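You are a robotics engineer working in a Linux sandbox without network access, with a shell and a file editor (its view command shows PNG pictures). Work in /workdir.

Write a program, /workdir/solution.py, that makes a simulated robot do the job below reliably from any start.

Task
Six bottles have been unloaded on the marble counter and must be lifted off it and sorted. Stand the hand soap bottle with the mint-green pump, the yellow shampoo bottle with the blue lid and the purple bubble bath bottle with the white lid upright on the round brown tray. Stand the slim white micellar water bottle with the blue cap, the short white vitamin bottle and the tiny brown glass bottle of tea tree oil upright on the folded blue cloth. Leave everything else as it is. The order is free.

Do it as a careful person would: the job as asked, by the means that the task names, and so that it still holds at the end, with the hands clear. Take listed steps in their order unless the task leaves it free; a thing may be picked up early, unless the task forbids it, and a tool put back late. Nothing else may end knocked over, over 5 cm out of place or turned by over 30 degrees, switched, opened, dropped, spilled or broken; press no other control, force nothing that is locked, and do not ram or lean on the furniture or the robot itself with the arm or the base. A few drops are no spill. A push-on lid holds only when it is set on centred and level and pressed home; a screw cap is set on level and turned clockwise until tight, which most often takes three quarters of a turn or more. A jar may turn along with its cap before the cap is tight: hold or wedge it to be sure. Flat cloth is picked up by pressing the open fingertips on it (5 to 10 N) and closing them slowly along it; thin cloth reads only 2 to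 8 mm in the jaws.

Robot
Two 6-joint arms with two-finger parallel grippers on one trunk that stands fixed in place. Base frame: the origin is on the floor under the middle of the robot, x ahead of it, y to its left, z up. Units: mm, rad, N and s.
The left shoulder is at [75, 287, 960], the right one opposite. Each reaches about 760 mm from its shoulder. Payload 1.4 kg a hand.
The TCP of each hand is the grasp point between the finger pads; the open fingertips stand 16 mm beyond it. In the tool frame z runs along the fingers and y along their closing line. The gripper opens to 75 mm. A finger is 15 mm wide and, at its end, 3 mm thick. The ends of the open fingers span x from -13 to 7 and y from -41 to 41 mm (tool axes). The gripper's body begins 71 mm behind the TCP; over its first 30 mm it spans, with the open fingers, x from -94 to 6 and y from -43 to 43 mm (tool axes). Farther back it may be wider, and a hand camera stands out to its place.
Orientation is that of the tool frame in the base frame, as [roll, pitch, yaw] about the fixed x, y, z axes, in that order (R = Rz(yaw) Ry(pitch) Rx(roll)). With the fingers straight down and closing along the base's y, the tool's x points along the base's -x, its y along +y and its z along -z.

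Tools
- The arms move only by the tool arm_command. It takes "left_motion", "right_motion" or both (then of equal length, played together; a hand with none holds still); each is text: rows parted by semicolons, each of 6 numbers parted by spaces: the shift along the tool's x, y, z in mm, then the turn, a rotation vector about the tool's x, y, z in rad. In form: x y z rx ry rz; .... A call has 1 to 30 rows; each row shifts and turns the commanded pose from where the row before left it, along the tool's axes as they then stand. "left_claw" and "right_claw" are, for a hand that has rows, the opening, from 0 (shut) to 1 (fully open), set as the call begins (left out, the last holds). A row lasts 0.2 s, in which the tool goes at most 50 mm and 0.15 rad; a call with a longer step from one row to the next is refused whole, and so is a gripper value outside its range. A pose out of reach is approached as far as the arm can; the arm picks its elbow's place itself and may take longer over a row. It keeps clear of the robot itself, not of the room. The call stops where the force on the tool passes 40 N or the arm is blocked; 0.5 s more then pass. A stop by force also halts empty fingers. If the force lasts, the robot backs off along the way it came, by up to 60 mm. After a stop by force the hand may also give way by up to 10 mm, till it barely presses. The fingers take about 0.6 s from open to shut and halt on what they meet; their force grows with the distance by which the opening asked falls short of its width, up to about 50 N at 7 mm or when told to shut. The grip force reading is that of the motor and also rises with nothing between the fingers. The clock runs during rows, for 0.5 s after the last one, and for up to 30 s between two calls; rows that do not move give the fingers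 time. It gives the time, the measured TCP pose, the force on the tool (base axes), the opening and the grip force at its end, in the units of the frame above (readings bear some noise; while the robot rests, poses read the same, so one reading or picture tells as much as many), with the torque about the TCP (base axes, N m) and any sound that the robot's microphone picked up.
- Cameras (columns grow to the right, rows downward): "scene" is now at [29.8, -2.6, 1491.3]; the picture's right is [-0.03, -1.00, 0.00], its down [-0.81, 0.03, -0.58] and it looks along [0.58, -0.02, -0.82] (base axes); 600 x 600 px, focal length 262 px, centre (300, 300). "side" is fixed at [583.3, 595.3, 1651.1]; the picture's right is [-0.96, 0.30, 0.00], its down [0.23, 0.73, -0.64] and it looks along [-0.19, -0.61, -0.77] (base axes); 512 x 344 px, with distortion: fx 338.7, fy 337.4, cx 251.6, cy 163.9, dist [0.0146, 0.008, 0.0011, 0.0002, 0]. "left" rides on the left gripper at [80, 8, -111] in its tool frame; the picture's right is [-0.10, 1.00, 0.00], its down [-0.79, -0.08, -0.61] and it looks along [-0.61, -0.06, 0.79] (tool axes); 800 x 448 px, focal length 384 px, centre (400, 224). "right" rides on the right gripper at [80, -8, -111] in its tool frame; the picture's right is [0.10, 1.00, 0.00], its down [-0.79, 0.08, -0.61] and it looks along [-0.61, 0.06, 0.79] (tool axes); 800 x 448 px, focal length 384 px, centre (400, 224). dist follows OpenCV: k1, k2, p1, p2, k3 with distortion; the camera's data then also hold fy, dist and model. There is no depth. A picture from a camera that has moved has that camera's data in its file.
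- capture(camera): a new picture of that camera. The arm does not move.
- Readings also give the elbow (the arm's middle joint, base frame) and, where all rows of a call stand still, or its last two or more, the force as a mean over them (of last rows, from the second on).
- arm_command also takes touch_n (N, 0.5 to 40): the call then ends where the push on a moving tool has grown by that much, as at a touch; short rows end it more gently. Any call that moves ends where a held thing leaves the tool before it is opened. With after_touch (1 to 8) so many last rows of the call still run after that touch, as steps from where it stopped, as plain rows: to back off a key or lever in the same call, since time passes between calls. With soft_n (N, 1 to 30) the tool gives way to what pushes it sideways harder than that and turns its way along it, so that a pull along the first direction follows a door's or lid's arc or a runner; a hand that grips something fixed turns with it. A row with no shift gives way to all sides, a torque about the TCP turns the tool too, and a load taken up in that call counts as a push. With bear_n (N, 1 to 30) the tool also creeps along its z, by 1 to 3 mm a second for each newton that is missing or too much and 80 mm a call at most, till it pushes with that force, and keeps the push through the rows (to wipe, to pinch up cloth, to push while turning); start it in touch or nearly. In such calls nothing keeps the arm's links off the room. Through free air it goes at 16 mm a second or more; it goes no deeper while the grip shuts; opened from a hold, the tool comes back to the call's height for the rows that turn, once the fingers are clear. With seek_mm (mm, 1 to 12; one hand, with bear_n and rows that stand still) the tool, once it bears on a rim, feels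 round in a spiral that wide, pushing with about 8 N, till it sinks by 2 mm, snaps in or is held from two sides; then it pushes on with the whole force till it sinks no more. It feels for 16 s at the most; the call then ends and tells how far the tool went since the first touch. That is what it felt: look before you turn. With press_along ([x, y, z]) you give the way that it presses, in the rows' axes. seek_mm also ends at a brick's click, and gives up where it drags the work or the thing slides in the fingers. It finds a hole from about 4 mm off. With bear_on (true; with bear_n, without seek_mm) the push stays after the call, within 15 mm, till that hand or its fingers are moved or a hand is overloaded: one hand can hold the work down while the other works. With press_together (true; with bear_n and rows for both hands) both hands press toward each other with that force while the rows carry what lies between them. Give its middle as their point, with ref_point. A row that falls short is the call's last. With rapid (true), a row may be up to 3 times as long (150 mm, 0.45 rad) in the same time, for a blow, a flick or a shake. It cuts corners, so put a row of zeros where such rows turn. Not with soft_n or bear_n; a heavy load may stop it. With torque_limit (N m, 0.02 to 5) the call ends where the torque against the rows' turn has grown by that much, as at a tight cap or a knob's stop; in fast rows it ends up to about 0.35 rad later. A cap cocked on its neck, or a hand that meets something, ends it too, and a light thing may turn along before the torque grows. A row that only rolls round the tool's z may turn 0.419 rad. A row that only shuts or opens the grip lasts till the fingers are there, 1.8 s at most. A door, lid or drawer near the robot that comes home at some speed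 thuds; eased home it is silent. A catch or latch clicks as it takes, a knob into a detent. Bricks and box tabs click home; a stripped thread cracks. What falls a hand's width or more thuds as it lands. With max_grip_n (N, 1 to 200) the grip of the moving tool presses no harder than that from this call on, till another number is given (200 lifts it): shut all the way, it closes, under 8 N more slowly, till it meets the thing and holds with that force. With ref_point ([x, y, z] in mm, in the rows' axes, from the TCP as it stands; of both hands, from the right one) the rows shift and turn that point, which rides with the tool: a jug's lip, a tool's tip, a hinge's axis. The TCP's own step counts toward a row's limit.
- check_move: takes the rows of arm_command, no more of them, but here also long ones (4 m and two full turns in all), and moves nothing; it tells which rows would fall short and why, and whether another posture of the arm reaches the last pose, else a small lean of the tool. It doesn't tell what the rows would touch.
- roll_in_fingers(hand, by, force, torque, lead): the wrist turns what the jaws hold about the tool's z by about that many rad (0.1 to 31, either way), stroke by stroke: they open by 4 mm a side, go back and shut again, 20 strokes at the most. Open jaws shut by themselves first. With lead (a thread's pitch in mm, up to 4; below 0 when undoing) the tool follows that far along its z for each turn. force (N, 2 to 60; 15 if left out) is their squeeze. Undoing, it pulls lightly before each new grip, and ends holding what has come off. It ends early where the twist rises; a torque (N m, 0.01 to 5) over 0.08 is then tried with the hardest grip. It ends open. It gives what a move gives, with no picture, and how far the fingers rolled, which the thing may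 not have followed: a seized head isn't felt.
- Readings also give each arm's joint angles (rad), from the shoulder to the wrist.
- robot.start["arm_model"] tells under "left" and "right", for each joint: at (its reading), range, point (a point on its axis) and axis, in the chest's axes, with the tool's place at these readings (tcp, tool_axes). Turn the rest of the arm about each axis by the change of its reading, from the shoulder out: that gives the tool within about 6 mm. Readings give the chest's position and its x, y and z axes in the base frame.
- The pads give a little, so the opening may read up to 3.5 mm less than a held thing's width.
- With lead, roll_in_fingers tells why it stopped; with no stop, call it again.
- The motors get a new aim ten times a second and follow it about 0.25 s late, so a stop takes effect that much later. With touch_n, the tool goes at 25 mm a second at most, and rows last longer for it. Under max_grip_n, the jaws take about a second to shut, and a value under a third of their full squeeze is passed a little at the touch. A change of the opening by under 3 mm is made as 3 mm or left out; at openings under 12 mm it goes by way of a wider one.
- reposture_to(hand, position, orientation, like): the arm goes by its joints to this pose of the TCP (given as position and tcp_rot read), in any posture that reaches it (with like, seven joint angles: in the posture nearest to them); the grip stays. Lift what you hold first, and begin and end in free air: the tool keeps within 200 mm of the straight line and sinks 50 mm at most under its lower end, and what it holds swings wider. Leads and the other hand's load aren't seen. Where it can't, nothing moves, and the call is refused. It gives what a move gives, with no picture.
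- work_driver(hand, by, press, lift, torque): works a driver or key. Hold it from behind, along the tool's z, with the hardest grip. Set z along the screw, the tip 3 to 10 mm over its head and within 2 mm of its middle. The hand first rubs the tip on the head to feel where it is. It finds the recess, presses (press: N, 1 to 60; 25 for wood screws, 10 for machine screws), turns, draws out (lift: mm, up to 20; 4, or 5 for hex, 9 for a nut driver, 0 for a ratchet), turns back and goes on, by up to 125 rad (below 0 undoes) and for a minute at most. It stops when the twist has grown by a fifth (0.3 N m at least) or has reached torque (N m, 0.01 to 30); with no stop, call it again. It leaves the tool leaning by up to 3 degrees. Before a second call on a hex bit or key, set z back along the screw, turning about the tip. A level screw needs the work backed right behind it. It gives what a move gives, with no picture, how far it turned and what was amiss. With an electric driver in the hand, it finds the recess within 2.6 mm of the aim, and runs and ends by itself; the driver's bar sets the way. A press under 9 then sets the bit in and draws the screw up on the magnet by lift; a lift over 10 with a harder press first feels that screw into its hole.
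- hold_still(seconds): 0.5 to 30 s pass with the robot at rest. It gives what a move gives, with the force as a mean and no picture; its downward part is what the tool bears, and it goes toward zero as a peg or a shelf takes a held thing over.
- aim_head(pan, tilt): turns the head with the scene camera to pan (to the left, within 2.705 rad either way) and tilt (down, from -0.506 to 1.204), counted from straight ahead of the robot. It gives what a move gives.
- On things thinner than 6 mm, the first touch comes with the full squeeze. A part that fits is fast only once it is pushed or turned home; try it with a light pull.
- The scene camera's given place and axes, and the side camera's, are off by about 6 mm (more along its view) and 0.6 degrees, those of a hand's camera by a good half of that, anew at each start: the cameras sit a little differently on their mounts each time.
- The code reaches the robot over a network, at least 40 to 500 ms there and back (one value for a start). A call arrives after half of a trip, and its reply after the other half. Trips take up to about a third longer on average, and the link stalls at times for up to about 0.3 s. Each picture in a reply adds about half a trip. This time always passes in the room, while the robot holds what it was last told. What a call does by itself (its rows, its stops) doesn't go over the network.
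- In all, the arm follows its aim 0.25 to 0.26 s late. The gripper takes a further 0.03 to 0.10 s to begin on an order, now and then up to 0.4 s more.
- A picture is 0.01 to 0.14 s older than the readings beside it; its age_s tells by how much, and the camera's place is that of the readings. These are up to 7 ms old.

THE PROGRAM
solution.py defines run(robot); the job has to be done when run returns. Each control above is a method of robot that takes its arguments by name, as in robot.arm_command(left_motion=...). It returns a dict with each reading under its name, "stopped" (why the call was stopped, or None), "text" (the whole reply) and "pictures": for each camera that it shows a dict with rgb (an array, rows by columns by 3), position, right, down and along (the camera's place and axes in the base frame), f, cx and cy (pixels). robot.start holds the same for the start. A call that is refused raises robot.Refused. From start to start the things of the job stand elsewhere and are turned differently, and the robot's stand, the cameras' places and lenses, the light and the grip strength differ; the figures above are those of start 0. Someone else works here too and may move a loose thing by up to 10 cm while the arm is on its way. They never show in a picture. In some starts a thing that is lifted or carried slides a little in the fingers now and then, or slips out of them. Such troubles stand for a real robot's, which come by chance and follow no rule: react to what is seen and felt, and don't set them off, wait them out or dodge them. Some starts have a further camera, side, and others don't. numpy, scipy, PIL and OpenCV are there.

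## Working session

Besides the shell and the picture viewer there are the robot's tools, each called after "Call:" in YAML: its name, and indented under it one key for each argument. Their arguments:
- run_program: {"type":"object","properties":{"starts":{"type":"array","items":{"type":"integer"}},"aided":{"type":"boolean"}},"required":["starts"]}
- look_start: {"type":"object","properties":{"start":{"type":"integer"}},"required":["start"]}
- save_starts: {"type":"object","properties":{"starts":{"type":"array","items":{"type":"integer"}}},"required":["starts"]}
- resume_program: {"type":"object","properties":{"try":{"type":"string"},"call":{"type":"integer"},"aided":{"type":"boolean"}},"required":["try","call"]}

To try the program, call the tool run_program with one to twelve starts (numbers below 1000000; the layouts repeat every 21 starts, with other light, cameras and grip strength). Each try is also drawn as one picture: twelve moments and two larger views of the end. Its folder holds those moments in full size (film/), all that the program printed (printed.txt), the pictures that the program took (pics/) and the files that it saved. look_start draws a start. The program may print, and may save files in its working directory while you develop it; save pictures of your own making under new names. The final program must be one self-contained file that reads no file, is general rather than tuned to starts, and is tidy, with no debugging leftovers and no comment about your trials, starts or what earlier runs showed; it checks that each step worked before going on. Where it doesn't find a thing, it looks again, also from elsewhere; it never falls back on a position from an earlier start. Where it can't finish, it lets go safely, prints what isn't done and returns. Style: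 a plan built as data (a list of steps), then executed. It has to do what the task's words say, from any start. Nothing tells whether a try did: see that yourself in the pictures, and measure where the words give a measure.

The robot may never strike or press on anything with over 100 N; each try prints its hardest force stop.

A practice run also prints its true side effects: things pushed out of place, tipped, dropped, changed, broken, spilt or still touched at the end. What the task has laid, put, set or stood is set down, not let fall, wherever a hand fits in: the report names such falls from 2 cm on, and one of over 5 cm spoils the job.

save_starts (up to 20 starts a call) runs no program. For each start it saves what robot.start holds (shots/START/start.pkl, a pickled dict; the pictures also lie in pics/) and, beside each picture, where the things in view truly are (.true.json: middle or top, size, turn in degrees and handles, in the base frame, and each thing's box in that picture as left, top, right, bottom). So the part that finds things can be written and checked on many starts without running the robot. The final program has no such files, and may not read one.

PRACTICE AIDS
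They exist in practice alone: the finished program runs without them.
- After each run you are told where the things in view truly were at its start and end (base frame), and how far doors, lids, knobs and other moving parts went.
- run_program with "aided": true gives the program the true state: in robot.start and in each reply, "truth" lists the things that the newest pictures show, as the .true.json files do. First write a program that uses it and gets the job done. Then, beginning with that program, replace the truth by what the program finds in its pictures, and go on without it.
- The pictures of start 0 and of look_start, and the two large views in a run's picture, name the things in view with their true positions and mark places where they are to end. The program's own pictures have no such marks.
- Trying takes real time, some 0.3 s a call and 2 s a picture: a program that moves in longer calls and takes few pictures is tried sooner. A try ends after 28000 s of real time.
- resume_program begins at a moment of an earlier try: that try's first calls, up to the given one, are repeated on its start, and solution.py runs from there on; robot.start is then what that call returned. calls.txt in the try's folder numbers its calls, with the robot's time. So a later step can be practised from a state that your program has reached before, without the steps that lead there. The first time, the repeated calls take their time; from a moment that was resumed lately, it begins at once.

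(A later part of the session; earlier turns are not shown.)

View /workdir/v/a.png

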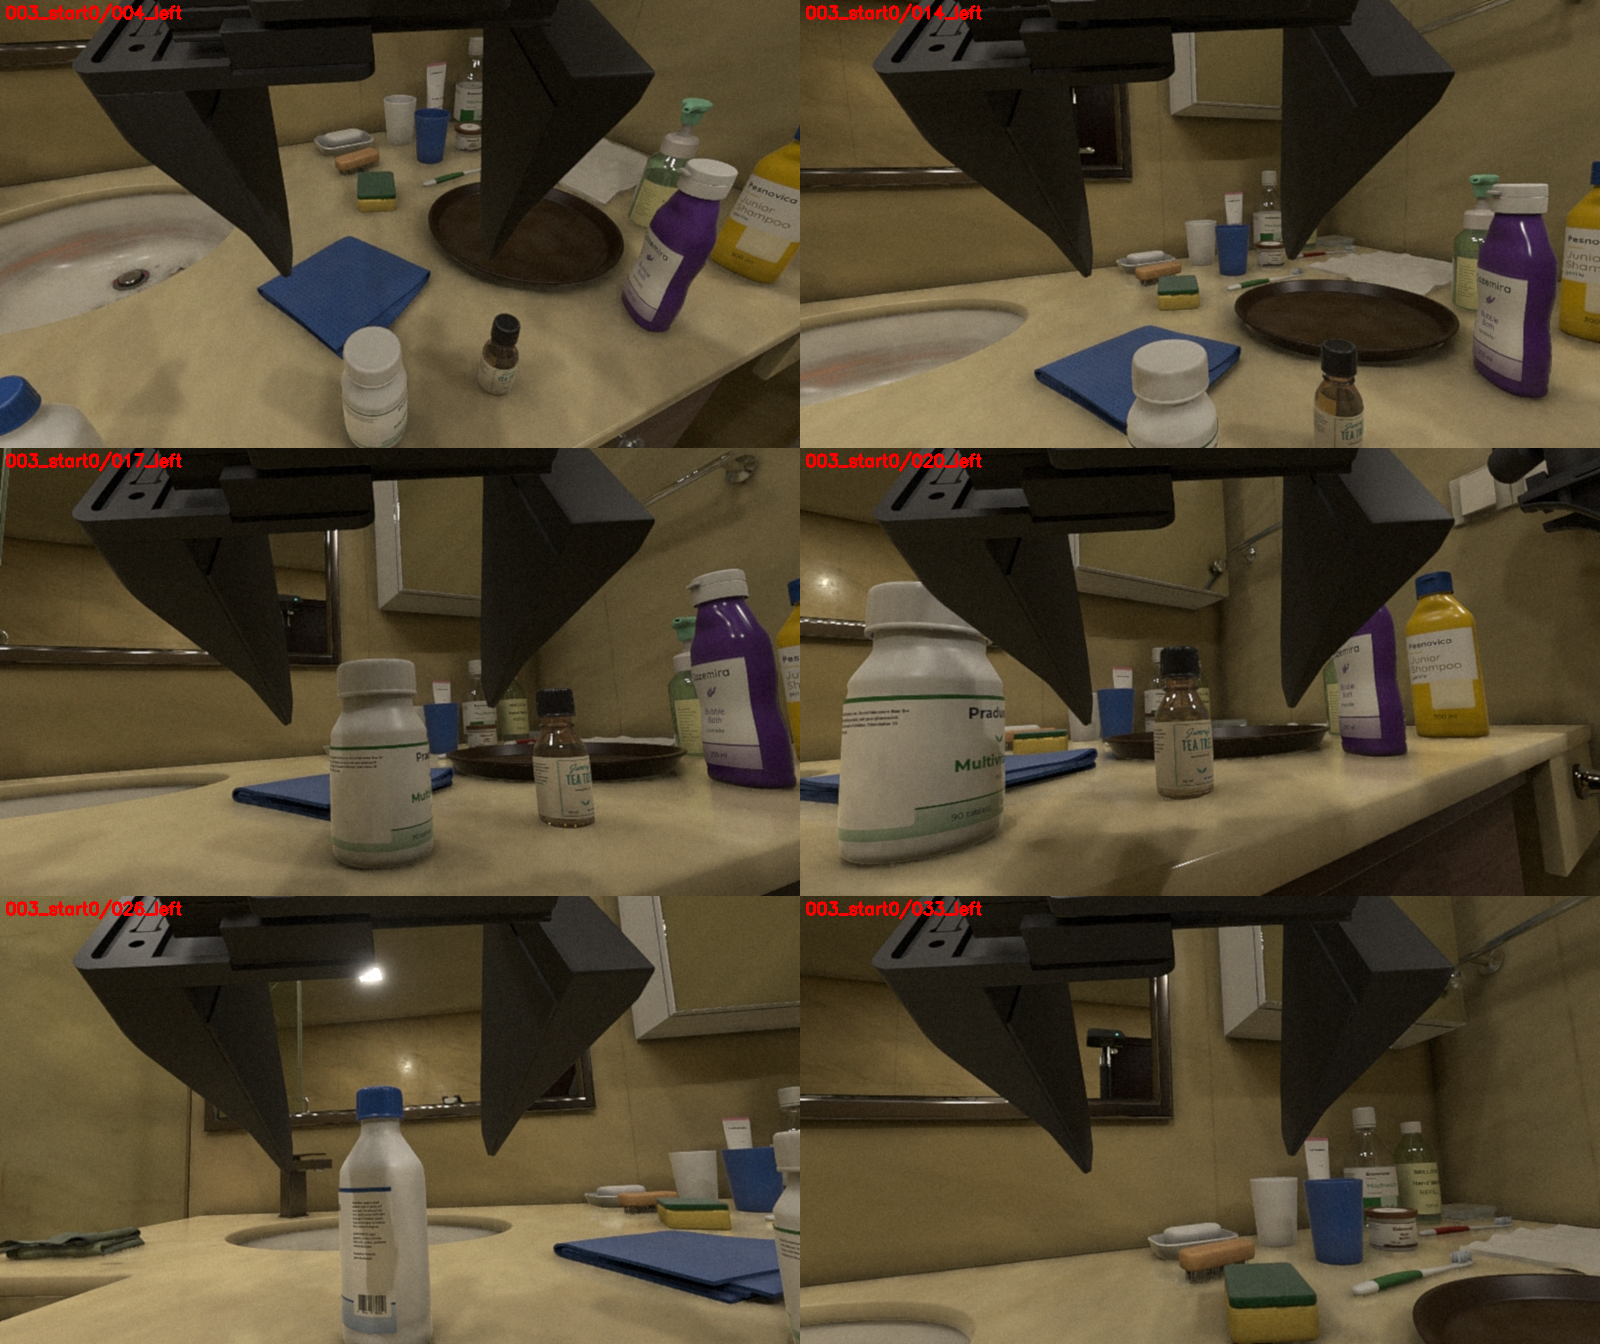

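View /workdir/v/b.png

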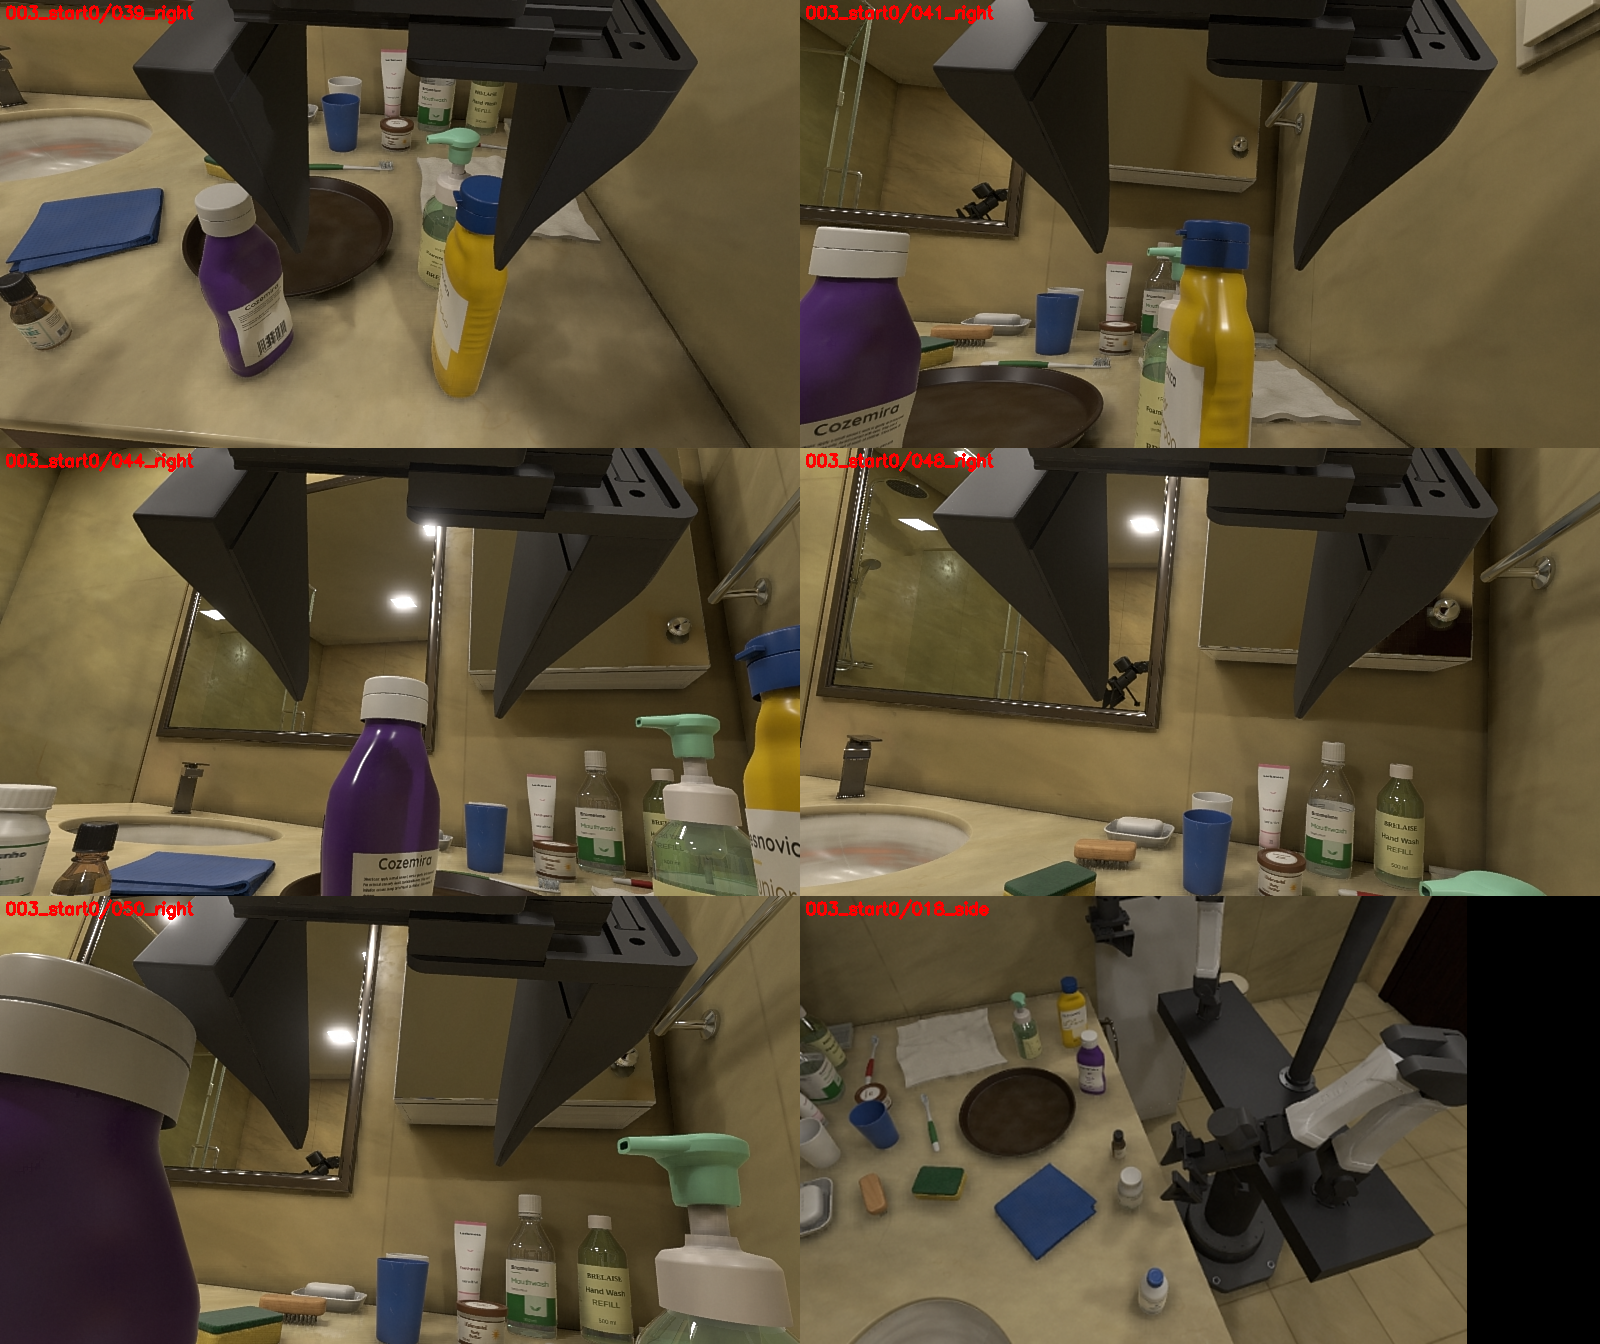

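```bash
cd /workdir; cat > exp2.py <<'E'
import numpy as np, pickle, time
from scipy.spatial.transform import Rotation as Rot
np.set_printoptions(precision=1,suppress=True,linewidth=200)
def toolR(az,th):
    return Rot.from_euler('z',az).as_matrix()@Rot.from_euler('y',-th).as_matrix()@np.diag([-1.,1,-1])
LOG=[]
def pose(r,h): return np.array(r[h+'_position']),Rot.from_euler('xyz',r[h+'_tcp_rot']).as_matrix()
B={'hand soap bottle':('right',140,43),'junior shampoo bottle':('right',188,40),'bubble bath bottle':('right',168,38),
   'oil dropper bottle':('left',72,24),'pill bottle':('left',88,44),'micellar water bottle':('left',85,48)}
def run(robot):
    try: main(robot)
    finally:
        for r in LOG:
            for p in r.get('pictures',{}).values(): p['rgb']=None
        pickle.dump(LOG,open('log.pkl','wb'))
def main(robot):
    cmd={h:pose(robot.start,h) for h in ('left','right')}
    last=[robot.start]; T={}
    def upd(r):
        for t in r.get('truth',[]): T[t['name']]=t
    upd(robot.start)
    def go(h,p,R,step=30,quiet=False,**kw):
        p0,R0=cmd[h]; p=np.array(p,float)
        rv=Rot.from_matrix(R0.T@R).as_rotvec()
        n=int(min(30,max(1,np.ceil(np.linalg.norm(p-p0)/step),np.ceil(np.linalg.norm(rv)/.1))))
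        rows=[]
        for i in range(n):
            Ri=R0@Rot.from_rotvec(rv*i/n).as_matrix()
            rows.append(' '.join('%.4f'%v for v in [*(Ri.T@(p-p0)/n),*(rv/n)]))
        r=robot.arm_command(**{h+'_motion':';'.join(rows)},**kw)
        cmd[h]=(p,R); last[0]=r
        pm,Rm=pose(r,h)
        if not quiet or r['stopped']: print(len(LOG)+1,h,'cmd',p,'err',pm-p,np.degrees(Rot.from_matrix(Rm@R.T).as_rotvec()),r['stopped'],'F',r[h+'_contact_force'],'open',r[h+'_opening'],r[h+'_grasp_force'],'t',r['time'])
        extra=[l for l in r['text'].split('\n') if not l.startswith(('left','right','chest','time','head'))]
        if extra: print('   TEXT',extra)
        if r['stopped']: cmd[h]=(pm,R)
        LOG.append(r); upd(r)
        return r
    def fine(h,p,R,step=20):
        go(h,p,R,step)
        for k in range(3):
            pm,Rm=pose(last[0],h)
            if np.linalg.norm(pm-p)<1.5: break
            go(h,cmd[h][0]+.8*(p-pm),R,quiet=True)
        print('   fine',k,pose(last[0],h)[0]-p)
    def cap(c,tag):
        r=robot.capture(camera=c); r['tag']=tag; r['cam']=c; r['read']={k:v for k,v in last[0].items() if k not in('pictures','text','truth')}; LOG.append(r); upd(r); return r
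    base={'left':np.array([60,300.]),'right':np.array([60,-300.])}
    def P(h,az,r,z): return np.array([*(base[h]+r*np.array([np.cos(az),np.sin(az)])),z])
    def rad(h,az,r,z,th,**kw): return go(h,P(h,az,r,z),toolR(az,np.radians(th)),**kw)
    def pol(h,xy):
        d=np.array(xy[:2])-base[h]; return np.arctan2(d[1],d[0]),np.hypot(*d)
    def show(n,h):
        t=T[n]; print('      TRUE',n,t['centre'],'tilt',t['tilt'],'yaw',t['yaw'],t['foot_top_z'],'rel',np.array(t['centre'])-pose(last[0],h)[0])
    rad('left',-.4,290,1050,20); cap('left','survey')
    rad('left',0.1,290,1050,20); cap('left','survey')
    rad('right',0.1,290,1080,20); cap('right','survey')
    rad('left',.6,290,1050,30); rad('right',-.1,260,1080,40); cap('scene','clear')
    for h,goal,zs in (('left','folded cleaning cloth',20),('right','round tray',4)):
        names=[n for n in B if B[n][0]==h]
        names.sort(key=lambda n:pol(h,T[n]['centre'])[1])
        for k,n in enumerate(names):
            print('=====',n)
            cap('scene','before')
            g=np.array(T[goal].get('top',T[goal].get('centre'))[:2]); az,r=pol(h,g)
            u=np.array([np.cos(az),np.sin(az)]);v=np.array([-u[1],u[0]])
            s=48 if h=='right' else 42
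            spot=g+[s*.55*u+s*v,s*.55*u-s*v,-s*1.05*u][k]
            az2,r2=pol(h,spot); zg=800+B[n][1]
            for th in range(45,85,2):
                t=np.radians(th)
                if np.hypot(r2-20-240.3*np.sin(t)+44*np.cos(t),zg+zs+50-960+240.3*np.cos(t)+44*np.sin(t))<503: break
            az,r=pol(h,T[n]['centre']); print('th',th,'r',r,r2)
            R=toolR(az,np.radians(th))
            up=1060 if h=='right' else 1000
            rad(h,az,max(r-110,270),up,th-20,**{h+'_claw':1}); cap(h,'far '+n)
            rad(h,az,max(r-75,275),zg+30,th); cap(h,'pre '+n)
            az,r=pol(h,T[n]['centre']);R=toolR(az,np.radians(th))
            fine(h,P(h,az,r-40,zg+10),R); cap(h,'near '+n)
            fine(h,P(h,az,r,zg),R); cap(h,'at '+n); show(n,h)
            z0=pose(last[0],h)[0][2]
            go(h,*cmd[h],**{h+'_claw':0}); go(h,*cmd[h]); cap(h,'shut '+n); show(n,h)
            rad(h,az,r,zg+zs+45,th,step=15); cap(h,'lift '+n); show(n,h)
            others=[T[m] for m in B if m!=n]
            def clear(a,b):
                for o in others:
                    for f in np.linspace(0,1,15):
                        c=a+(b-a)*f; a_,r_=pol(h,c)
                        for back in (0,70,136):
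                            if np.linalg.norm(P(h,a_,r_-back,0)[:2]-o['centre'][:2])<o['size'][0]/2+(38 if back==0 else 22) and (back==0 or o['foot_top_z'][1]>zg+zs): return False
                return True
            a=P(h,az,r,0)[:2]; pre=P(h,az2,r2-60,0)[:2]
            print('clear',clear(a,pre))
            rad(h,az2,r2-60,zg+zs+45,th,step=20); cap(h,'carry '+n); show(n,h); cap('scene','carry '+n)
            fine(h,P(h,az2,r2,z0+zs+20),toolR(az2,np.radians(th))); cap(h,'over '+n); show(n,h)
            for i in range(9):
                go(h,cmd[h][0]-[0,0,4],cmd[h][1]); print('      dz',round(pose(last[0],h)[0][2]-z0,1))
                if pose(last[0],h)[0][2]-cmd[h][0][2]>12: break
            cap(h,'down '+n); show(n,h)
            for o in (B[n][2]+6,B[n][2]+20): go(h,*cmd[h],**{h+'_claw':min(1,o/75)})
            cap(h,'open '+n); show(n,h)
            rad(h,az2,r2-60,zg+zs+30,th); cap(h,'back '+n); show(n,h)
            rad(h,az2,r2-160,up+20,th-10)
            rad(h,az2,300,up+20,th-20)
        rad(h,.6 if h=='left' else -.1,280,1070,30)
    cap('scene','end')
    for n in B: show(n,'left')
E
cp exp2.py solution.py
```

```text
(no output)
```

Call:
run_program:
  starts: [0]
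  aided: true

```text
start 0: the program ran to its end; ended at 203 s after 253 calls; force stops 0; side effects: none; picture: runs/004_start0/film.png
truly, at the start (base frame, mm): hand soap bottle middle [570.0, -350.0, 867.0], turned -90.0 degrees; round tray top [630.0, -140.0, 804.0], turned -90.0 degrees; junior shampoo bottle middle [439.0, -358.0, 897.0], turned -172.0 degrees; bubble bath bottle middle [436.0, -165.0, 888.0], turned 151.0 degrees; oil dropper bottle middle [430.0, 50.0, 840.0], turned -90.0 degrees; folded cleaning cloth middle [613.0, 137.0, 810.0], turned -63.0 degrees; pill bottle middle [439.0, 168.0, 848.0], turned -32.0 degrees; micellar water bottle middle [464.0, 378.0, 866.0], turned 175.0 degrees; junior shampoo bottle flip lid middle [439.0, -358.0, 1000.0], turned to -0.0 degrees (shut 0.0, open 150.0); lid middle [430.0, 50.0, 874.0], turned -90.0 degrees; lid middle [439.0, 168.0, 890.0], turned -32.0 degrees; basin downlight switch middle [440.0, -598.0, 1200.0], turned to 5.0 degrees (shut -5.0, open 5.0); bubble bath bottle flip lid middle [436.0, -165.0, 980.0], turned to -0.0 degrees (shut 0.0, open 150.0); soap pump middle [569.0, -348.0, 976.0], slid to -0.0 (shut 0.0, open 12.0); pump collar middle [570.0, -350.0, 879.0], turned -90.0 degrees; right towel ring middle [298.0, -490.0, 657.0], turned to 0.0 degrees (shut 0.0, open 90.0)
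truly, at the end (base frame, mm): hand soap bottle middle [540.0, -143.0, 871.0], turned -8.0 degrees; round tray top [630.0, -140.0, 804.0], turned -90.0 degrees; junior shampoo bottle middle [636.0, -90.0, 901.0], turned -142.0 degrees; bubble bath bottle middle [675.0, -175.0, 892.0], turned 141.0 degrees; oil dropper bottle middle [590.0, 141.0, 860.0], turned -70.0 degrees; folded cleaning cloth middle [626.0, 132.0, 810.0], turned -59.0 degrees; pill bottle middle [659.0, 169.0, 868.0], turned -21.0 degrees; micellar water bottle middle [637.0, 86.0, 887.0], turned 145.0 degrees; soap pump middle [538.0, -143.0, 980.0], slid to -0.0 (shut 0.0, open 12.0); pump collar middle [540.0, -143.0, 883.0], turned -8.0 degrees; bubble bath bottle flip lid middle [675.0, -175.0, 984.0], turned to -0.0 degrees (shut 0.0, open 150.0); junior shampoo bottle flip lid middle [635.0, -89.0, 1004.0], turned to -0.0 degrees (shut 0.0, open 150.0); round tray middle [630.0, -140.0, 812.0], turned -90.0 degrees; right towel ring middle [298.0, -490.0, 657.0], turned to 0.0 degrees (shut 0.0, open 90.0)
truly, parts that move: junior shampoo bottle flip lid turns from 0 (shut) to 150 (open) degrees: -0 at the start, -0 to -0 on the way, -0 at the end; basin downlight switch turns from -5 (shut) to 5 (open) degrees: 5 at the start, 5 to 5 on the way, 5 at the end; bubble bath bottle flip lid turns from 0 (shut) to 150 (open) degrees: -0 at the start, -0 to -0 on the way, -0 at the end; soap pump slides from 0 (shut) to 12 (open) mm: -0 at the start, -0 to 0.7 on the way, -0 at the end; right towel ring turns from 0 (shut) to 90 (open) degrees: 0 at the start, 0 to 0 on the way, 0 at the end; top drawer unit drawer slides from 0 (shut) to 333 (open) mm: 0 at the start, 0 to 0 on the way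, 0 at the end
.9 -150.4  966.4] err [-11.1  -3.2 -14.1] [-0.9  3.5  0.1] None F [0.9, -0.8, -1.3] open 44.3 48.5 t 190.8
      dz 11.0
239 right cmd [ 590.9 -150.4  962.4] err [-10.8  -3.1 -14.7] [-0.9  3.3  0.1] None F [2.6, 0.1, -1.4] open 44.3 48.8 t 191.5
      dz 6.4
240 right cmd [ 590.9 -150.4  958.4] err [ -9.3  -2.6 -10.7] [-0.7  2.9  0.1] None F [4.3, 1.9, 0.0] open 44.3 48.6 t 192.3
      dz 6.4
241 right cmd [ 590.9 -150.4  954.4] err [-6.6 -2.2 -6.7] [-0.5  2.1  0.1] None F [3.7, 0.2, 0.7] open 44.3 48.4 t 193.1
      dz 6.4
242 right cmd [ 590.9 -150.4  950.4] err [-4.3 -1.8 -3.3] [-0.3  1.5  0.1] None F [2.9, 1.0, 1.4] open 44.3 48.7 t 193.9
      dz 5.8
243 right cmd [ 590.9 -150.4  946.4] err [-3.4 -0.6  0.7] [-0.3  1.1  0.1] None F [3.6, 0.5, 2.7] open 43.9 48.3 t 194.6
      dz 5.8
      TRUE hand soap bottle [578.0, -146.0, 875.0] tilt 9 yaw -64.0 [802.0, 947.0] rel [ -9.5   5.  -72.1]
245 right cmd [ 590.9 -150.4  946.4] err [-2.2 -0.6  0.5] [0.1 0.5 0.2] None F [2.9, 0.8, 1.9] open 49.0 0.0 t 195.8
246 right cmd [ 590.9 -150.4  946.4] err [-3.  -0.  -0.8] [-0.   0.6  0.2] None F [2.2, 0.2, 1.4] open 63.0 0.3 t 196.7
      TRUE hand soap bottle [575.0, -143.0, 874.0] tilt 5 yaw -64.0 [803.0, 944.0] rel [-12.9   7.4 -71.6]
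248 right cmd [ 523.7 -169.8  974. ] err [-2.   0.  -3.9] [-0.1  0.8  0.3] None F [8.8, 3.1, 1.1] open 63.0 0.7 t 198.0
      TRUE hand soap bottle [541.0, -143.0, 871.0] tilt 0 yaw -12.0 [804.0, 939.0] rel [ 19.3  26.8 -99.1]
250 right cmd [ 427.4 -196.9 1080. ] err [-0.5 -0.2 -6.6] [0.1 0.4 0.3] None F [1.6, -0.9, -2.2] open 63.0 0.1 t 199.8
251 right cmd [ 348.8 -218.9 1080. ] err [ 1.9 -0.4 -0.4] [ 0.2 -0.1  0.1] None F [-2.6, -0.1, -4.2] open 63.0 0.0 t 201.0
252 right cmd [ 338.6 -328.  1070. ] err [-0.8 -1.8 -1.3] [0.1 0.6 0.2] None F [4.0, -0.6, 4.3] open 63.0 0.0 t 202.6
      TRUE hand soap bottle [540.0, -143.0, 871.0] tilt 0 yaw -8.0 [804.0, 939.0] rel [ 248.9 -601.5 -199.8]
      TRUE junior shampoo bottle [636.0, -90.0, 901.0] tilt 0 yaw -142.0 [804.0, 999.0] rel [ 344.9 -548.5 -169.8]
      TRUE bubble bath bottle [675.0, -175.0, 892.0] tilt 0 yaw 141.0 [804.0, 979.0] rel [ 383.9 -633.5 -178.8]
      TRUE oil dropper bottle [590.0, 141.0, 860.0] tilt 0 yaw -70.0 [820.0, 900.0] rel [ 298.9 -317.5 -210.8]
      TRUE pill bottle [659.0, 169.0, 868.0] tilt 0 yaw -21.0 [820.0, 916.0] rel [ 367.9 -289.5 -202.8]
      TRUE micellar water bottle [637.0, 86.0, 887.0] tilt 0 yaw 145.0 [820.0, 953.0] rel [ 345.9 -372.5 -183.8]
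```

```bash
cd /workdir; grep -v "^      dz" runs/004_start0/printed.txt | cut -c1-170 | sed 's/ None F/ F/' | head -150
```

```text
1 left cmd [ 327.1  187.1 1050. ] err [ 0.4 -0.8 -0.8] [0.4 0.5 0.2] F [-0.9, -1.3, 0.1] open 74.9 0.1 t 1.8
3 left cmd [ 348.6  329.  1050. ] err [-2.6 -2.7 -0.7] [ 0.1  0.1 -0.1] F [-4.5, -2.4, -3.6] open 74.9 0.1 t 3.5
5 right cmd [ 348.6 -271.  1080. ] err [-3.  -0.5  0.4] [ 0.3  0.4 -0.1] F [1.5, 0.9, 1.4] open 74.9 0.1 t 5.8
7 left cmd [ 299.3  463.7 1050. ] err [ 0.1  0.9 -0.4] [-0.1  0.7  0.3] F [2.9, 0.8, 2.4] open 74.9 0.1 t 7.8
8 right cmd [ 318.7 -326.  1080. ] err [ 1.6  1.1 -0.4] [0.2 0.2 0.4] F [3.6, -0.6, 3.3] open 74.9 0.0 t 9.3
===== pill bottle
th 45 r 401.3290420590067 601.0914587370703
11 left cmd [ 335.1  204.2 1000. ] err [-5.5  2.7 -2.4] [0.3 0.5 0.1] F [-2.8, 2.4, -3.0] open 74.9 0.1 t 12.2
13 left cmd [368.2 192.7 918. ] err [-0.5  0.   1.1] [-0.   0.3  0.3] F [2.2, -1.1, 2.1] open 74.9 0.0 t 13.7
15 left cmd [401.2 181.2 898. ] err [-4.2  0.9 -0.9] [0.1 0.6 0.3] F [-4.0, 1.2, 0.7] open 74.9 0.1 t 15.0
   fine 2 [-0.3  0.4 -0.6]
19 left cmd [439. 168. 888.] err [-4.5  1.  -2.1] [0.1 0.6 0.2] F [-5.1, 1.6, 0.7] open 74.9 0.2 t 17.7
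   fine 2 [ 0.6 -0.2  1.3]
      TRUE pill bottle [439.0, 168.0, 848.0] tilt 0 yaw -32.0 [800.0, 896.0] rel [ -0.6   0.2 -41.3]
23 left cmd [442.1 167.4 888.5] err [-2.3  0.3  0.9] [-0.1  0.   0. ] F [-3.2, 0.7, -0.1] open 43.2 49.9 t 20.9
24 left cmd [442.1 167.4 888.5] err [-2.3  0.3  0.9] [-0.1  0.   0. ] F [-3.5, 1.4, 0.4] open 43.2 49.3 t 21.6
      TRUE pill bottle [439.0, 167.0, 848.0] tilt 1 yaw -32.0 [800.0, 897.0] rel [ -0.8  -0.7 -41.4]
26 left cmd [439. 168. 953.] err [ -9.1   2.2 -15.4] [ 0.9  2.9 -0.1] F [0.1, 1.4, -5.6] open 43.2 49.7 t 23.4
      TRUE pill bottle [427.0, 171.0, 896.0] tilt 3 yaw -32.0 [846.0, 945.0] rel [ -2.9   0.8 -41.6]
clear True
28 left cmd [588.4 183.7 953. ] err [-9.9 -0.5 -9.6] [ 0.4  1.6 -0.4] F [-10.3, 1.5, -3.6] open 43.2 49.7 t 25.7
      TRUE pill bottle [576.0, 183.0, 902.0] tilt 2 yaw -26.0 [852.0, 951.0] rel [ -2.5  -0.2 -41.4]
31 left cmd [647.  170.8 929.3] err [ -9.4  -0.2 -10.1] [ 0.4  1.9 -0.3] F [-13.3, 2.6, -4.0] open 43.2 50.0 t 27.3
   fine 1 [ 0.3 -0.6 -0.6]
      TRUE pill bottle [646.0, 171.0, 886.0] tilt 2 yaw -26.0 [837.0, 935.0] rel [ -1.3   0.8 -42.7]
34 left cmd [654.6 170.9 933.4] err [-7.1 -0.9 -4.4] [ 0.4  1.6 -0.2] F [-0.3, 0.0, 0.4] open 43.2 49.6 t 29.0
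35 left cmd [654.6 170.9 929.4] err [-7.8 -0.6 -4.6] [ 0.4  1.8 -0.2] F [1.9, 0.1, 0.5] open 43.2 49.4 t 29.8
36 left cmd [654.6 170.9 925.4] err [-7.6 -0.7 -4.5] [ 0.4  1.8 -0.2] F [0.2, 0.1, 1.2] open 43.2 49.9 t 30.5
37 left cmd [654.6 170.9 921.4] err [-7.2 -0.8 -4.4] [ 0.4  1.7 -0.1] F [-0.6, -0.6, 0.3] open 43.2 49.8 t 31.3
38 left cmd [654.6 170.9 917.4] err [-7.8 -1.4 -5. ] [ 0.4  1.8 -0.2] F [5.5, -1.4, 0.9] open 43.2 49.3 t 32.1
39 left cmd [654.6 170.9 913.4] err [-6.2 -0.9 -2.3] [ 0.3  1.4 -0.1] F [0.8, -0.8, 2.1] open 43.2 50.2 t 32.9
40 left cmd [654.6 170.9 909.4] err [-3.8 -1.3  1.3] [ 0.1  0.7 -0.1] F [1.9, -1.0, 2.4] open 43.2 49.8 t 33.6
41 left cmd [654.6 170.9 905.4] err [-1.  -2.1  4.8] [-0.1 -0.2 -0.2] F [-6.3, 0.7, 0.8] open 43.2 49.8 t 34.8
42 left cmd [654.6 170.9 901.4] err [ 0.1 -2.5  8.6] [-0.1 -0.5 -0.2] F [2.0, 0.5, 3.6] open 43.2 49.8 t 35.6
      TRUE pill bottle [655.0, 170.0, 869.0] tilt 1 yaw -26.0 [820.0, 917.0] rel [  0.3   1.6 -41. ]
44 left cmd [654.6 170.9 901.4] err [ 0.1 -3.   9. ] [-0.1 -0.5 -0.2] F [1.2, -2.0, 1.3] open 50.0 0.0 t 37.1
45 left cmd [654.6 170.9 901.4] err [ 0.1 -2.9  9. ] [-0.1 -0.5 -0.2] F [0.6, 0.2, 0.4] open 64.1 0.1 t 38.1
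      TRUE pill bottle [655.0, 170.0, 868.0] tilt 0 yaw -26.0 [820.0, 916.0] rel [  0.3   2.  -42.4]
47 left cmd [588.4 183.7 938. ] err [ 0.3 -0.7 -3.4] [ 0.1  0.5 -0. ] F [7.0, -1.9, 0.9] open 64.1 0.1 t 39.4
      TRUE pill bottle [655.0, 170.0, 868.0] tilt 0 yaw -26.0 [820.0, 916.0] rel [ 66.3 -13.  -66.6]
49 left cmd [ 490.8  205.2 1020. ] err [ 0.8 -0.2 -6.3] [ 0.2  0.7 -0.3] F [-0.1, -0.5, -3.0] open 64.1 0.1 t 41.1
50 left cmd [ 353.   235.5 1020. ] err [ 4.2 -2.2 -1.6] [-0.2 -0.2 -0.3] F [4.4, 0.6, 2.5] open 64.1 0.0 t 42.7
===== micellar water bottle
th 45 r 411.4608122288197 607.1152407590446
52 left cmd [ 356.   357.1 1000. ] err [-1.9 -0.2  2.2] [ 0.2 -0.5 -0.1] F [0.8, 1.8, 1.1] open 74.9 0.0 t 44.5
54 left cmd [390.4 363.8 915. ] err [1.  0.9 0.3] [ 0.2  0.2 -0. ] F [2.2, 0.5, 0.5] open 74.9 0.1 t 46.1
56 left cmd [424.7 370.4 895. ] err [-5.4 -0.6 -2. ] [0.  0.6 0. ] F [-3.8, 0.1, 0.1] open 74.9 0.2 t 47.5
   fine 1 [0.2 0.1 0.1]
59 left cmd [464. 378. 885.] err [-4.6 -0.5 -1.4] [-0.   0.5 -0.1] F [-6.1, 0.2, 0.5] open 74.9 0.1 t 49.4
   fine 1 [0.7 0.2 0.8]
      TRUE micellar water bottle [464.0, 378.0, 866.0] tilt 0 yaw 175.0 [800.0, 933.0] rel [ -0.7  -0.2 -19.8]
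62 left cmd [467.7 378.4 886.1] err [-2.  -0.4  0.4] [ 0.1 -0.1 -0.1] F [-2.1, 0.0, 0.5] open 43.6 50.1 t 51.8
63 left cmd [467.7 378.4 886.1] err [-2.  -0.4  0.4] [ 0.1 -0.1 -0.1] F [-2.6, 0.2, 0.4] open 43.6 50.1 t 52.5
      TRUE micellar water bottle [464.0, 379.0, 867.0] tilt 1 yaw 175.0 [800.0, 934.0] rel [ -1.7   1.  -19.5]
65 left cmd [464. 378. 950.] err [ -7.1  -1.5 -15.4] [-0.4  2.5 -0.1] F [-0.7, 0.3, -4.3] open 43.6 49.8 t 54.4
      TRUE micellar water bottle [454.0, 377.0, 914.0] tilt 3 yaw 175.0 [846.0, 982.0] rel [ -2.9   0.5 -20.6]
clear True
67 left cmd [573.1 110.  950. ] err [-5.2  5.2 -7.6] [0.5 1.6 0.9] F [-10.9, 3.9, -4.3] open 43.6 49.9 t 58.1
      TRUE micellar water bottle [565.0, 117.0, 920.0] tilt 2 yaw 144.0 [852.0, 988.0] rel [ -2.9   1.8 -22.4]
70 left cmd [629.3  89.2 925.8] err [-6.1  4.5 -7.2] [0.4 1.6 0.7] F [-12.9, 4.6, -3.5] open 43.6 49.0 t 59.8
   fine 1 [-0.2  0.6 -0.4]
      TRUE micellar water bottle [627.0, 92.0, 898.0] tilt 2 yaw 145.0 [830.0, 965.0] rel [ -2.1   2.2 -27.4]
73 left cmd [634.3  85.6 927.6] err [-5.2  4.1 -3.4] [0.5 1.5 0.6] F [-4.9, 2.8, -2.4] open 43.6 48.8 t 61.5
74 left cmd [634.3  85.6 923.6] err [-5.   3.9 -1.3] [0.4 1.3 0.6] F [7.0, -2.4, 1.8] open 43.6 48.9 t 62.2
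75 left cmd [634.3  85.6 919.6] err [-5.3  3.9 -1. ] [0.5 1.4 0.6] F [-1.3, 1.7, 1.0] open 43.6 48.5 t 63.0
76 left cmd [634.3  85.6 915.6] err [-5.   3.6 -0.8] [0.4 1.3 0.6] F [0.0, 0.0, 0.5] open 43.6 49.6 t 63.8
77 left cmd [634.3  85.6 911.6] err [-2.7  3.1  2.8] [0.2 0.7 0.6] F [4.4, -1.3, 2.2] open 43.6 49.0 t 64.6
78 left cmd [634.3  85.6 907.6] err [-0.9  2.2  6.5] [-0.1  0.2  0.5] F [1.7, -1.4, 2.3] open 43.6 49.0 t 65.4
79 left cmd [634.3  85.6 903.6] err [ 2.   1.4 10.4] [-0.3 -0.5  0.6] F [3.8, -1.0, 2.6] open 43.6 49.0 t 66.2
80 left cmd [634.3  85.6 899.6] err [ 4.1  0.1 14. ] [-0.6 -1.5  0.5] F [5.8, -1.8, 4.4] open 43.6 48.6 t 66.9
      TRUE micellar water bottle [637.0, 88.0, 887.0] tilt 2 yaw 145.0 [820.0, 954.0] rel [ -1.4   2.3 -26.6]
82 left cmd [634.3  85.6 899.6] err [1.1 1.4 8.3] [-0.3 -0.7  0.5] F [1.1, -0.4, 2.1] open 54.4 0.1 t 68.1
83 left cmd [634.3  85.6 899.6] err [0.8 1.  7.1] [-0.2 -0.7  0.3] F [1.2, -0.3, 1.1] open 68.4 0.2 t 69.0
      TRUE micellar water bottle [637.0, 86.0, 887.0] tilt 0 yaw 145.0 [820.0, 953.0] rel [  1.9  -0.6 -19.7]
85 left cmd [573.1 110.  935. ] err [-1.1  1.1 -5.6] [0.3 0.7 0.3] F [9.5, -3.5, 0.1] open 68.4 0.1 t 70.5
      TRUE micellar water bottle [637.0, 86.0, 887.0] tilt 0 yaw 145.0 [820.0, 953.0] rel [ 65.  -25.1 -42.4]
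87 left cmd [ 479.3  144.8 1020. ] err [ 1.3  0.3 -5.5] [0.3 0.6 0.1] F [-0.8, 0.5, -3.1] open 68.4 0.1 t 72.2
88 left cmd [ 341.3  195.8 1020. ] err [ 3.1 -0.8  1.8] [-0.1 -0.4 -0.2] F [4.1, -0.8, 3.3] open 68.4 0.2 t 73.7
===== oil dropper bottle
th 45 r 446.5422712353221 546.3066395290622
90 left cmd [ 338.9  111.6 1000. ] err [-3.4  2.5 -1.7] [ 0.1  0.7 -0.1] F [-5.4, 3.6, -3.4] open 74.9 0.0 t 75.0
92 left cmd [367.9  92.  902. ] err [ 2.  -3.2  6.8] [-0.5 -0.1  0.1] F [0.0, 0.1, 2.4] open 74.9 0.0 t 76.6
94 left cmd [396.9  72.4 882. ] err [-3.9  1.7 -0.8] [0.3 0.8 0.1] F [-4.4, 1.8, 0.3] open 74.9 0.0 t 77.9
   fine 2 [ 0.8 -0.1  0.1]
99 left cmd [430.  50. 872.] err [-2.8  0.8  0.5] [-0.   0.2  0. ] F [-5.2, 4.0, 0.1] open 74.9 0.0 t 81.6
   fine 1 [-0.5 -0.3 -0.5]
      TRUE oil dropper bottle [430.0, 50.0, 840.0] tilt 0 yaw -90.0 [800.0, 880.0] rel [  0.5   0.3 -31.5]
102 left cmd [432.2  49.4 871.6] err [-1.5 -0.3  0.7] [-0.1  0.1  0.1] F [-1.2, 1.5, 1.6] open 22.7 50.1 t 83.7
103 left cmd [432.2  49.4 871.6] err [-1.5 -0.3  0.7] [-0.1  0.1  0.1] F [-1.3, 1.2, 0.2] open 22.7 50.5 t 84.5
      TRUE oil dropper bottle [429.0, 48.0, 840.0] tilt 0 yaw -90.0 [800.0, 880.0] rel [ -1.7  -1.1 -32.3]
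105 left cmd [430.  50. 937.] err [ -4.5   2.  -10.8] [ 0.7  1.3 -0.1] F [0.0, 1.0, -4.0] open 22.3 49.9 t 86.2
      TRUE oil dropper bottle [423.0, 50.0, 879.0] tilt 1 yaw -87.0 [838.0, 919.0] rel [ -2.5  -2.  -47.2]
clear True
107 left cmd [526.2 161.6 937. ] err [-4.5  1.  -1.1] [ 0.2  0.4 -0.3] F [2.0, -1.2, 0.2] open 22.3 50.2 t 88.5
      TRUE oil dropper bottle [520.0, 161.0, 886.0] tilt 1 yaw -70.0 [846.0, 926.0] rel [ -1.7  -1.6 -49.9]
110 left cmd [583.7 144.5 911.5] err [-3.6  1.3  0.7] [ 0.1  0.1 -0.2] F [-7.5, 2.6, -1.3] open 22.3 50.1 t 90.2
   fine 1 [ 0.5 -0.   0.3]
      TRUE oil dropper bottle [583.0, 143.0, 861.0] tilt 1 yaw -70.0 [821.0, 902.0] rel [ -1.2  -1.5 -50.8]
113 left cmd [586.6 143.5 906.9] err [-2.5  1.1  3.9] [ 0.1  0.1 -0.2] F [-3.7, 0.7, -0.3] open 22.3 49.7 t 91.8
114 left cmd [586.6 143.5 902.9] err [-1.   0.5  8.1] [-0.  -0.4 -0.2] F [-0.6, -0.7, 1.6] open 22.3 49.6 t 92.6
115 left cmd [586.6 143.5 898.9] err [ 0.6 -0.2 11.7] [-0.2 -1.  -0.2] F [3.8, -0.4, 4.2] open 22.3 49.9 t 93.4
116 left cmd [586.6 143.5 894.9] err [ 1.8 -0.5 15.6] [-0.3 -1.4 -0.2] F [-0.1, -0.2, 3.8] open 22.3 50.4 t 94.2
      TRUE oil dropper bottle [589.0, 142.0, 861.0] tilt 2 yaw -70.0 [820.0, 901.0] rel [  0.6  -1.  -49.5]
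118 left cmd [586.6 143.5 894.9] err [ 1.1 -0.3 10.6] [-0.2 -0.8 -0.2] F [-1.4, 0.2, 1.8] open 30.2 0.1 t 95.3
119 left cmd [586.6 143.5 894.9] err [ 0.7 -0.1  7.3] [-0.1 -0.5 -0.2] F [-0.6, 0.7, 0.9] open 44.3 0.0 t 96.2
      TRUE oil dropper bottle [590.0, 141.0, 860.0] tilt 0 yaw -70.0 [820.0, 900.0] rel [  2.7  -2.4 -42.2]
121 left cmd [526.2 161.6 922. ] err [ 1.7 -0.2 -2. ] [ 0.2  0.4 -0.2] F [5.8, -1.7, 0.1] open 44.3 0.1 t 97.6
      TRUE oil dropper bottle [590.0, 141.0, 860.0] tilt 0 yaw -70.0 [820.0, 900.0] rel [ 62.1 -20.4 -60. ]
123 left cmd [ 430.3  190.1 1020. ] err [-0.5 -0.7 -4.2] [ 0.1  0.5 -0.3] F [-3.9, 2.5, -4.2] open 44.3 0.0 t 99.4
124 left cmd [ 347.6  214.6 1020. ] err [ 3.1 -0.6  0.7] [-0.1 -0.2 -0.3] F [-0.8, 1.2, -1.9] open 44.3 0.1 t 100.6
125 left cmd [ 291.1  458.1 1070. ] err [-0.9 -1.1 -0.7] [ 0.1  0.1 -0.2] F [-2.6, -3.2, -4.5] open 44.3 0.1 t 103.0
===== junior shampoo bottle
th 55 r 383.4123107048077 620.2903879346998
127 right cmd [ 330.3 -341.4 1060. ] err [-0.9  1.3 -0.8] [ 0.2 -0.   0.2] F [-3.6, 1.6, -4.6] open 74.9 0.1 t 104.1
129 right cmd [ 364.9 -346.7 1018. ] err [-0.9 -0.  -1. ] [ 0.1  0.1 -0. ] F [3.0, 1.1, 2.5] open 74.9 0.1 t 105.6
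131 right cmd [ 399.5 -351.9  998. ] err [-3.1  1.2 -2.4] [0.2 0.4 0.1] F [-2.0, -0.1, 0.3] open 74.9 0.1 t 106.9
   fine 2 [0.9 0.5 0.8]
135 right cmd [ 439. -358.  988.] err [-3.4  1.4 -3.2] [0.2 0.5 0.1] F [-5.2, 1.5, -1.7] open 74.9 0.0 t 109.5
   fine 1 [0.7 0.  0. ]
      TRUE junior shampoo bottle [439.0, -358.0, 897.0] tilt 0 yaw -172.0 [800.0, 995.0] rel [ -0.7   0.  -91. ]
138 right cmd [ 441.7 -359.1  990.6] err [-0.6  0.6 -1.4] [ 0.1 -0.  -0. ] F [-2.7, 0.3, 0.9] open 43.9 50.1 t 112.1
139 right cmd [ 441.7 -359.1  990.6] err [-0.6  0.5 -1.4] [ 0.1 -0.  -0. ] F [-1.8, 0.3, 0.2] open 43.9 50.0 t 112.9
      TRUE junior shampoo bottle [439.0, -358.0, 897.0] tilt 0 yaw -172.0 [800.0, 995.0] rel [ -2.1   0.6 -92.2]
141 right cmd [ 439. -358. 1037.] err [ -9.8   1.7 -24.8] [ 0.8  4.7 -0.1] F [-0.6, 0.1, -6.5] open 43.6 48.3 t 114.5
      TRUE junior shampoo bottle [421.0, -355.0, 920.0] tilt 4 yaw -172.0 [821.0, 1020.0] rel [ -8.2   1.3 -92.2]
clear True
143 right cmd [ 586.1 -107.3 1037. ] err [ -9.7  -5.8 -21. ] [-1.3  4.  -0.3] F [-7.5, -3.8, -8.2] open 43.6 47.4 t 118.2
      TRUE junior shampoo bottle [571.0, -118.0, 923.0] tilt 3 yaw -144.0 [824.0, 1023.0] rel [ -5.4  -4.9 -93. ]
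146 right cmd [ 642.4  -86.7 1012. ] err [ -8.2  -4.5 -16.8] [-0.9  2.9 -0.2] F [-14.0, -5.7, -6.5] open 43.6 48.1 t 119.8
   fine 2 [-0.   0.3  2.2]
      TRUE junior shampoo bottle [637.0, -91.0, 921.0] tilt 3 yaw -144.0 [821.0, 1020.0] rel [ -5.4  -4.6 -93.2]
151 right cmd [ 650.9  -81.7 1029.1] err [ -8.7  -4.8 -23.7] [-1.5  4.5 -0.1] F [-10.4, -3.5, -6.9] open 43.6 48.1 t 123.2
152 right cmd [ 650.9  -81.7 1025.1] err [ -8.6  -4.7 -26.2] [-1.5  4.7 -0.1] F [4.4, 1.3, -0.1] open 43.6 47.9 t 123.9
153 right cmd [ 650.9  -81.7 1021.1] err [ -5.7  -3.6 -24. ] [-1.3  4.1  0. ] F [9.2, 3.4, 0.8] open 43.6 47.7 t 124.7
154 right cmd [ 650.9  -81.7 1017.1] err [ -6.4  -3.8 -20.8] [-1.2  3.7 -0. ] F [-0.5, 0.0, -0.9] open 43.6 48.0 t 125.5
155 right cmd [ 650.9  -81.7 1013.1] err [ -5.4  -4.2 -16.8] [-1.2  3.2 -0.2] F [7.9, 2.4, 2.6] open 43.6 47.8 t 126.3
156 right cmd [ 650.9  -81.7 1009.1] err [ -3.2  -3.  -13.2] [-0.9  2.5 -0.2] F [-0.3, -0.8, -0.8] open 43.6 46.8 t 127.2
157 right cmd [ 650.9  -81.7 1005.1] err [-2.7 -3.2 -9.1] [-0.8  2.1 -0.2] F [7.1, 3.6, 3.4] open 43.6 47.0 t 127.9
158 right cmd [ 650.9  -81.7 1001.1] err [-3.  -3.4 -5.3] [-0.8  1.7 -0.3] F [8.0, 2.6, 3.9] open 43.6 47.0 t 128.7
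159 right cmd [650.9 -81.7 997.1] err [-2.9 -3.4 -1.5] [-0.6  1.2 -0.4] F [6.8, 2.4, 4.3] open 43.2 46.2 t 129.5
      TRUE junior shampoo bottle [642.0, -89.0, 902.0] tilt 3 yaw -143.0 [803.0, 1002.0] rel [ -6.   -3.9 -93.6]
161 right cmd [650.9 -81.7 997.1] err [-0.8 -1.7  0.1] [-0.1  0.5  0. ] F [4.0, 1.3, 2.0] open 46.4 0.4 t 130.9
162 right cmd [650.9 -81.7 997.1] err [-0.4 -1.2  0.6] [-0.1  0.3 -0. ] F [3.3, 0.6, 2.3] open 60.5 0.0 t 131.9
      TRUE junior shampoo bottle [636.0, -90.0, 901.0] tilt 0 yaw -142.0 [804.0, 999.0] rel [-14.5  -7.1 -96.7]
164 right cmd [ 586.1 -107.3 1022. ] err [ 2.  -0.3 -4.4] [-0.2  0.6 -0.1] F [8.7, 3.4, 2.8] open 60.5 0.1 t 133.2
      TRUE junior shampoo bottle [636.0, -90.0, 901.0] tilt 0 yaw -142.0 [804.0, 999.0] rel [  47.9   17.6 -116.6]
166 right cmd [ 492.2 -141.7 1080. ] err [ 1.1  0.2 -7.1] [-0.1  0.9  0.2] F [-3.7, -1.8, -4.5] open 60.5 0.0 t 134.7
167 right cmd [ 341.7 -196.8 1080. ] err [ 3.2 -0.4  1.5] [ 0.3 -0.3  0.1] F [3.1, 1.6, 2.7] open 60.5 0.1 t 136.5
===== bubble bath bottle
th 53 r 399.50093867223893 620.2903879346998
```

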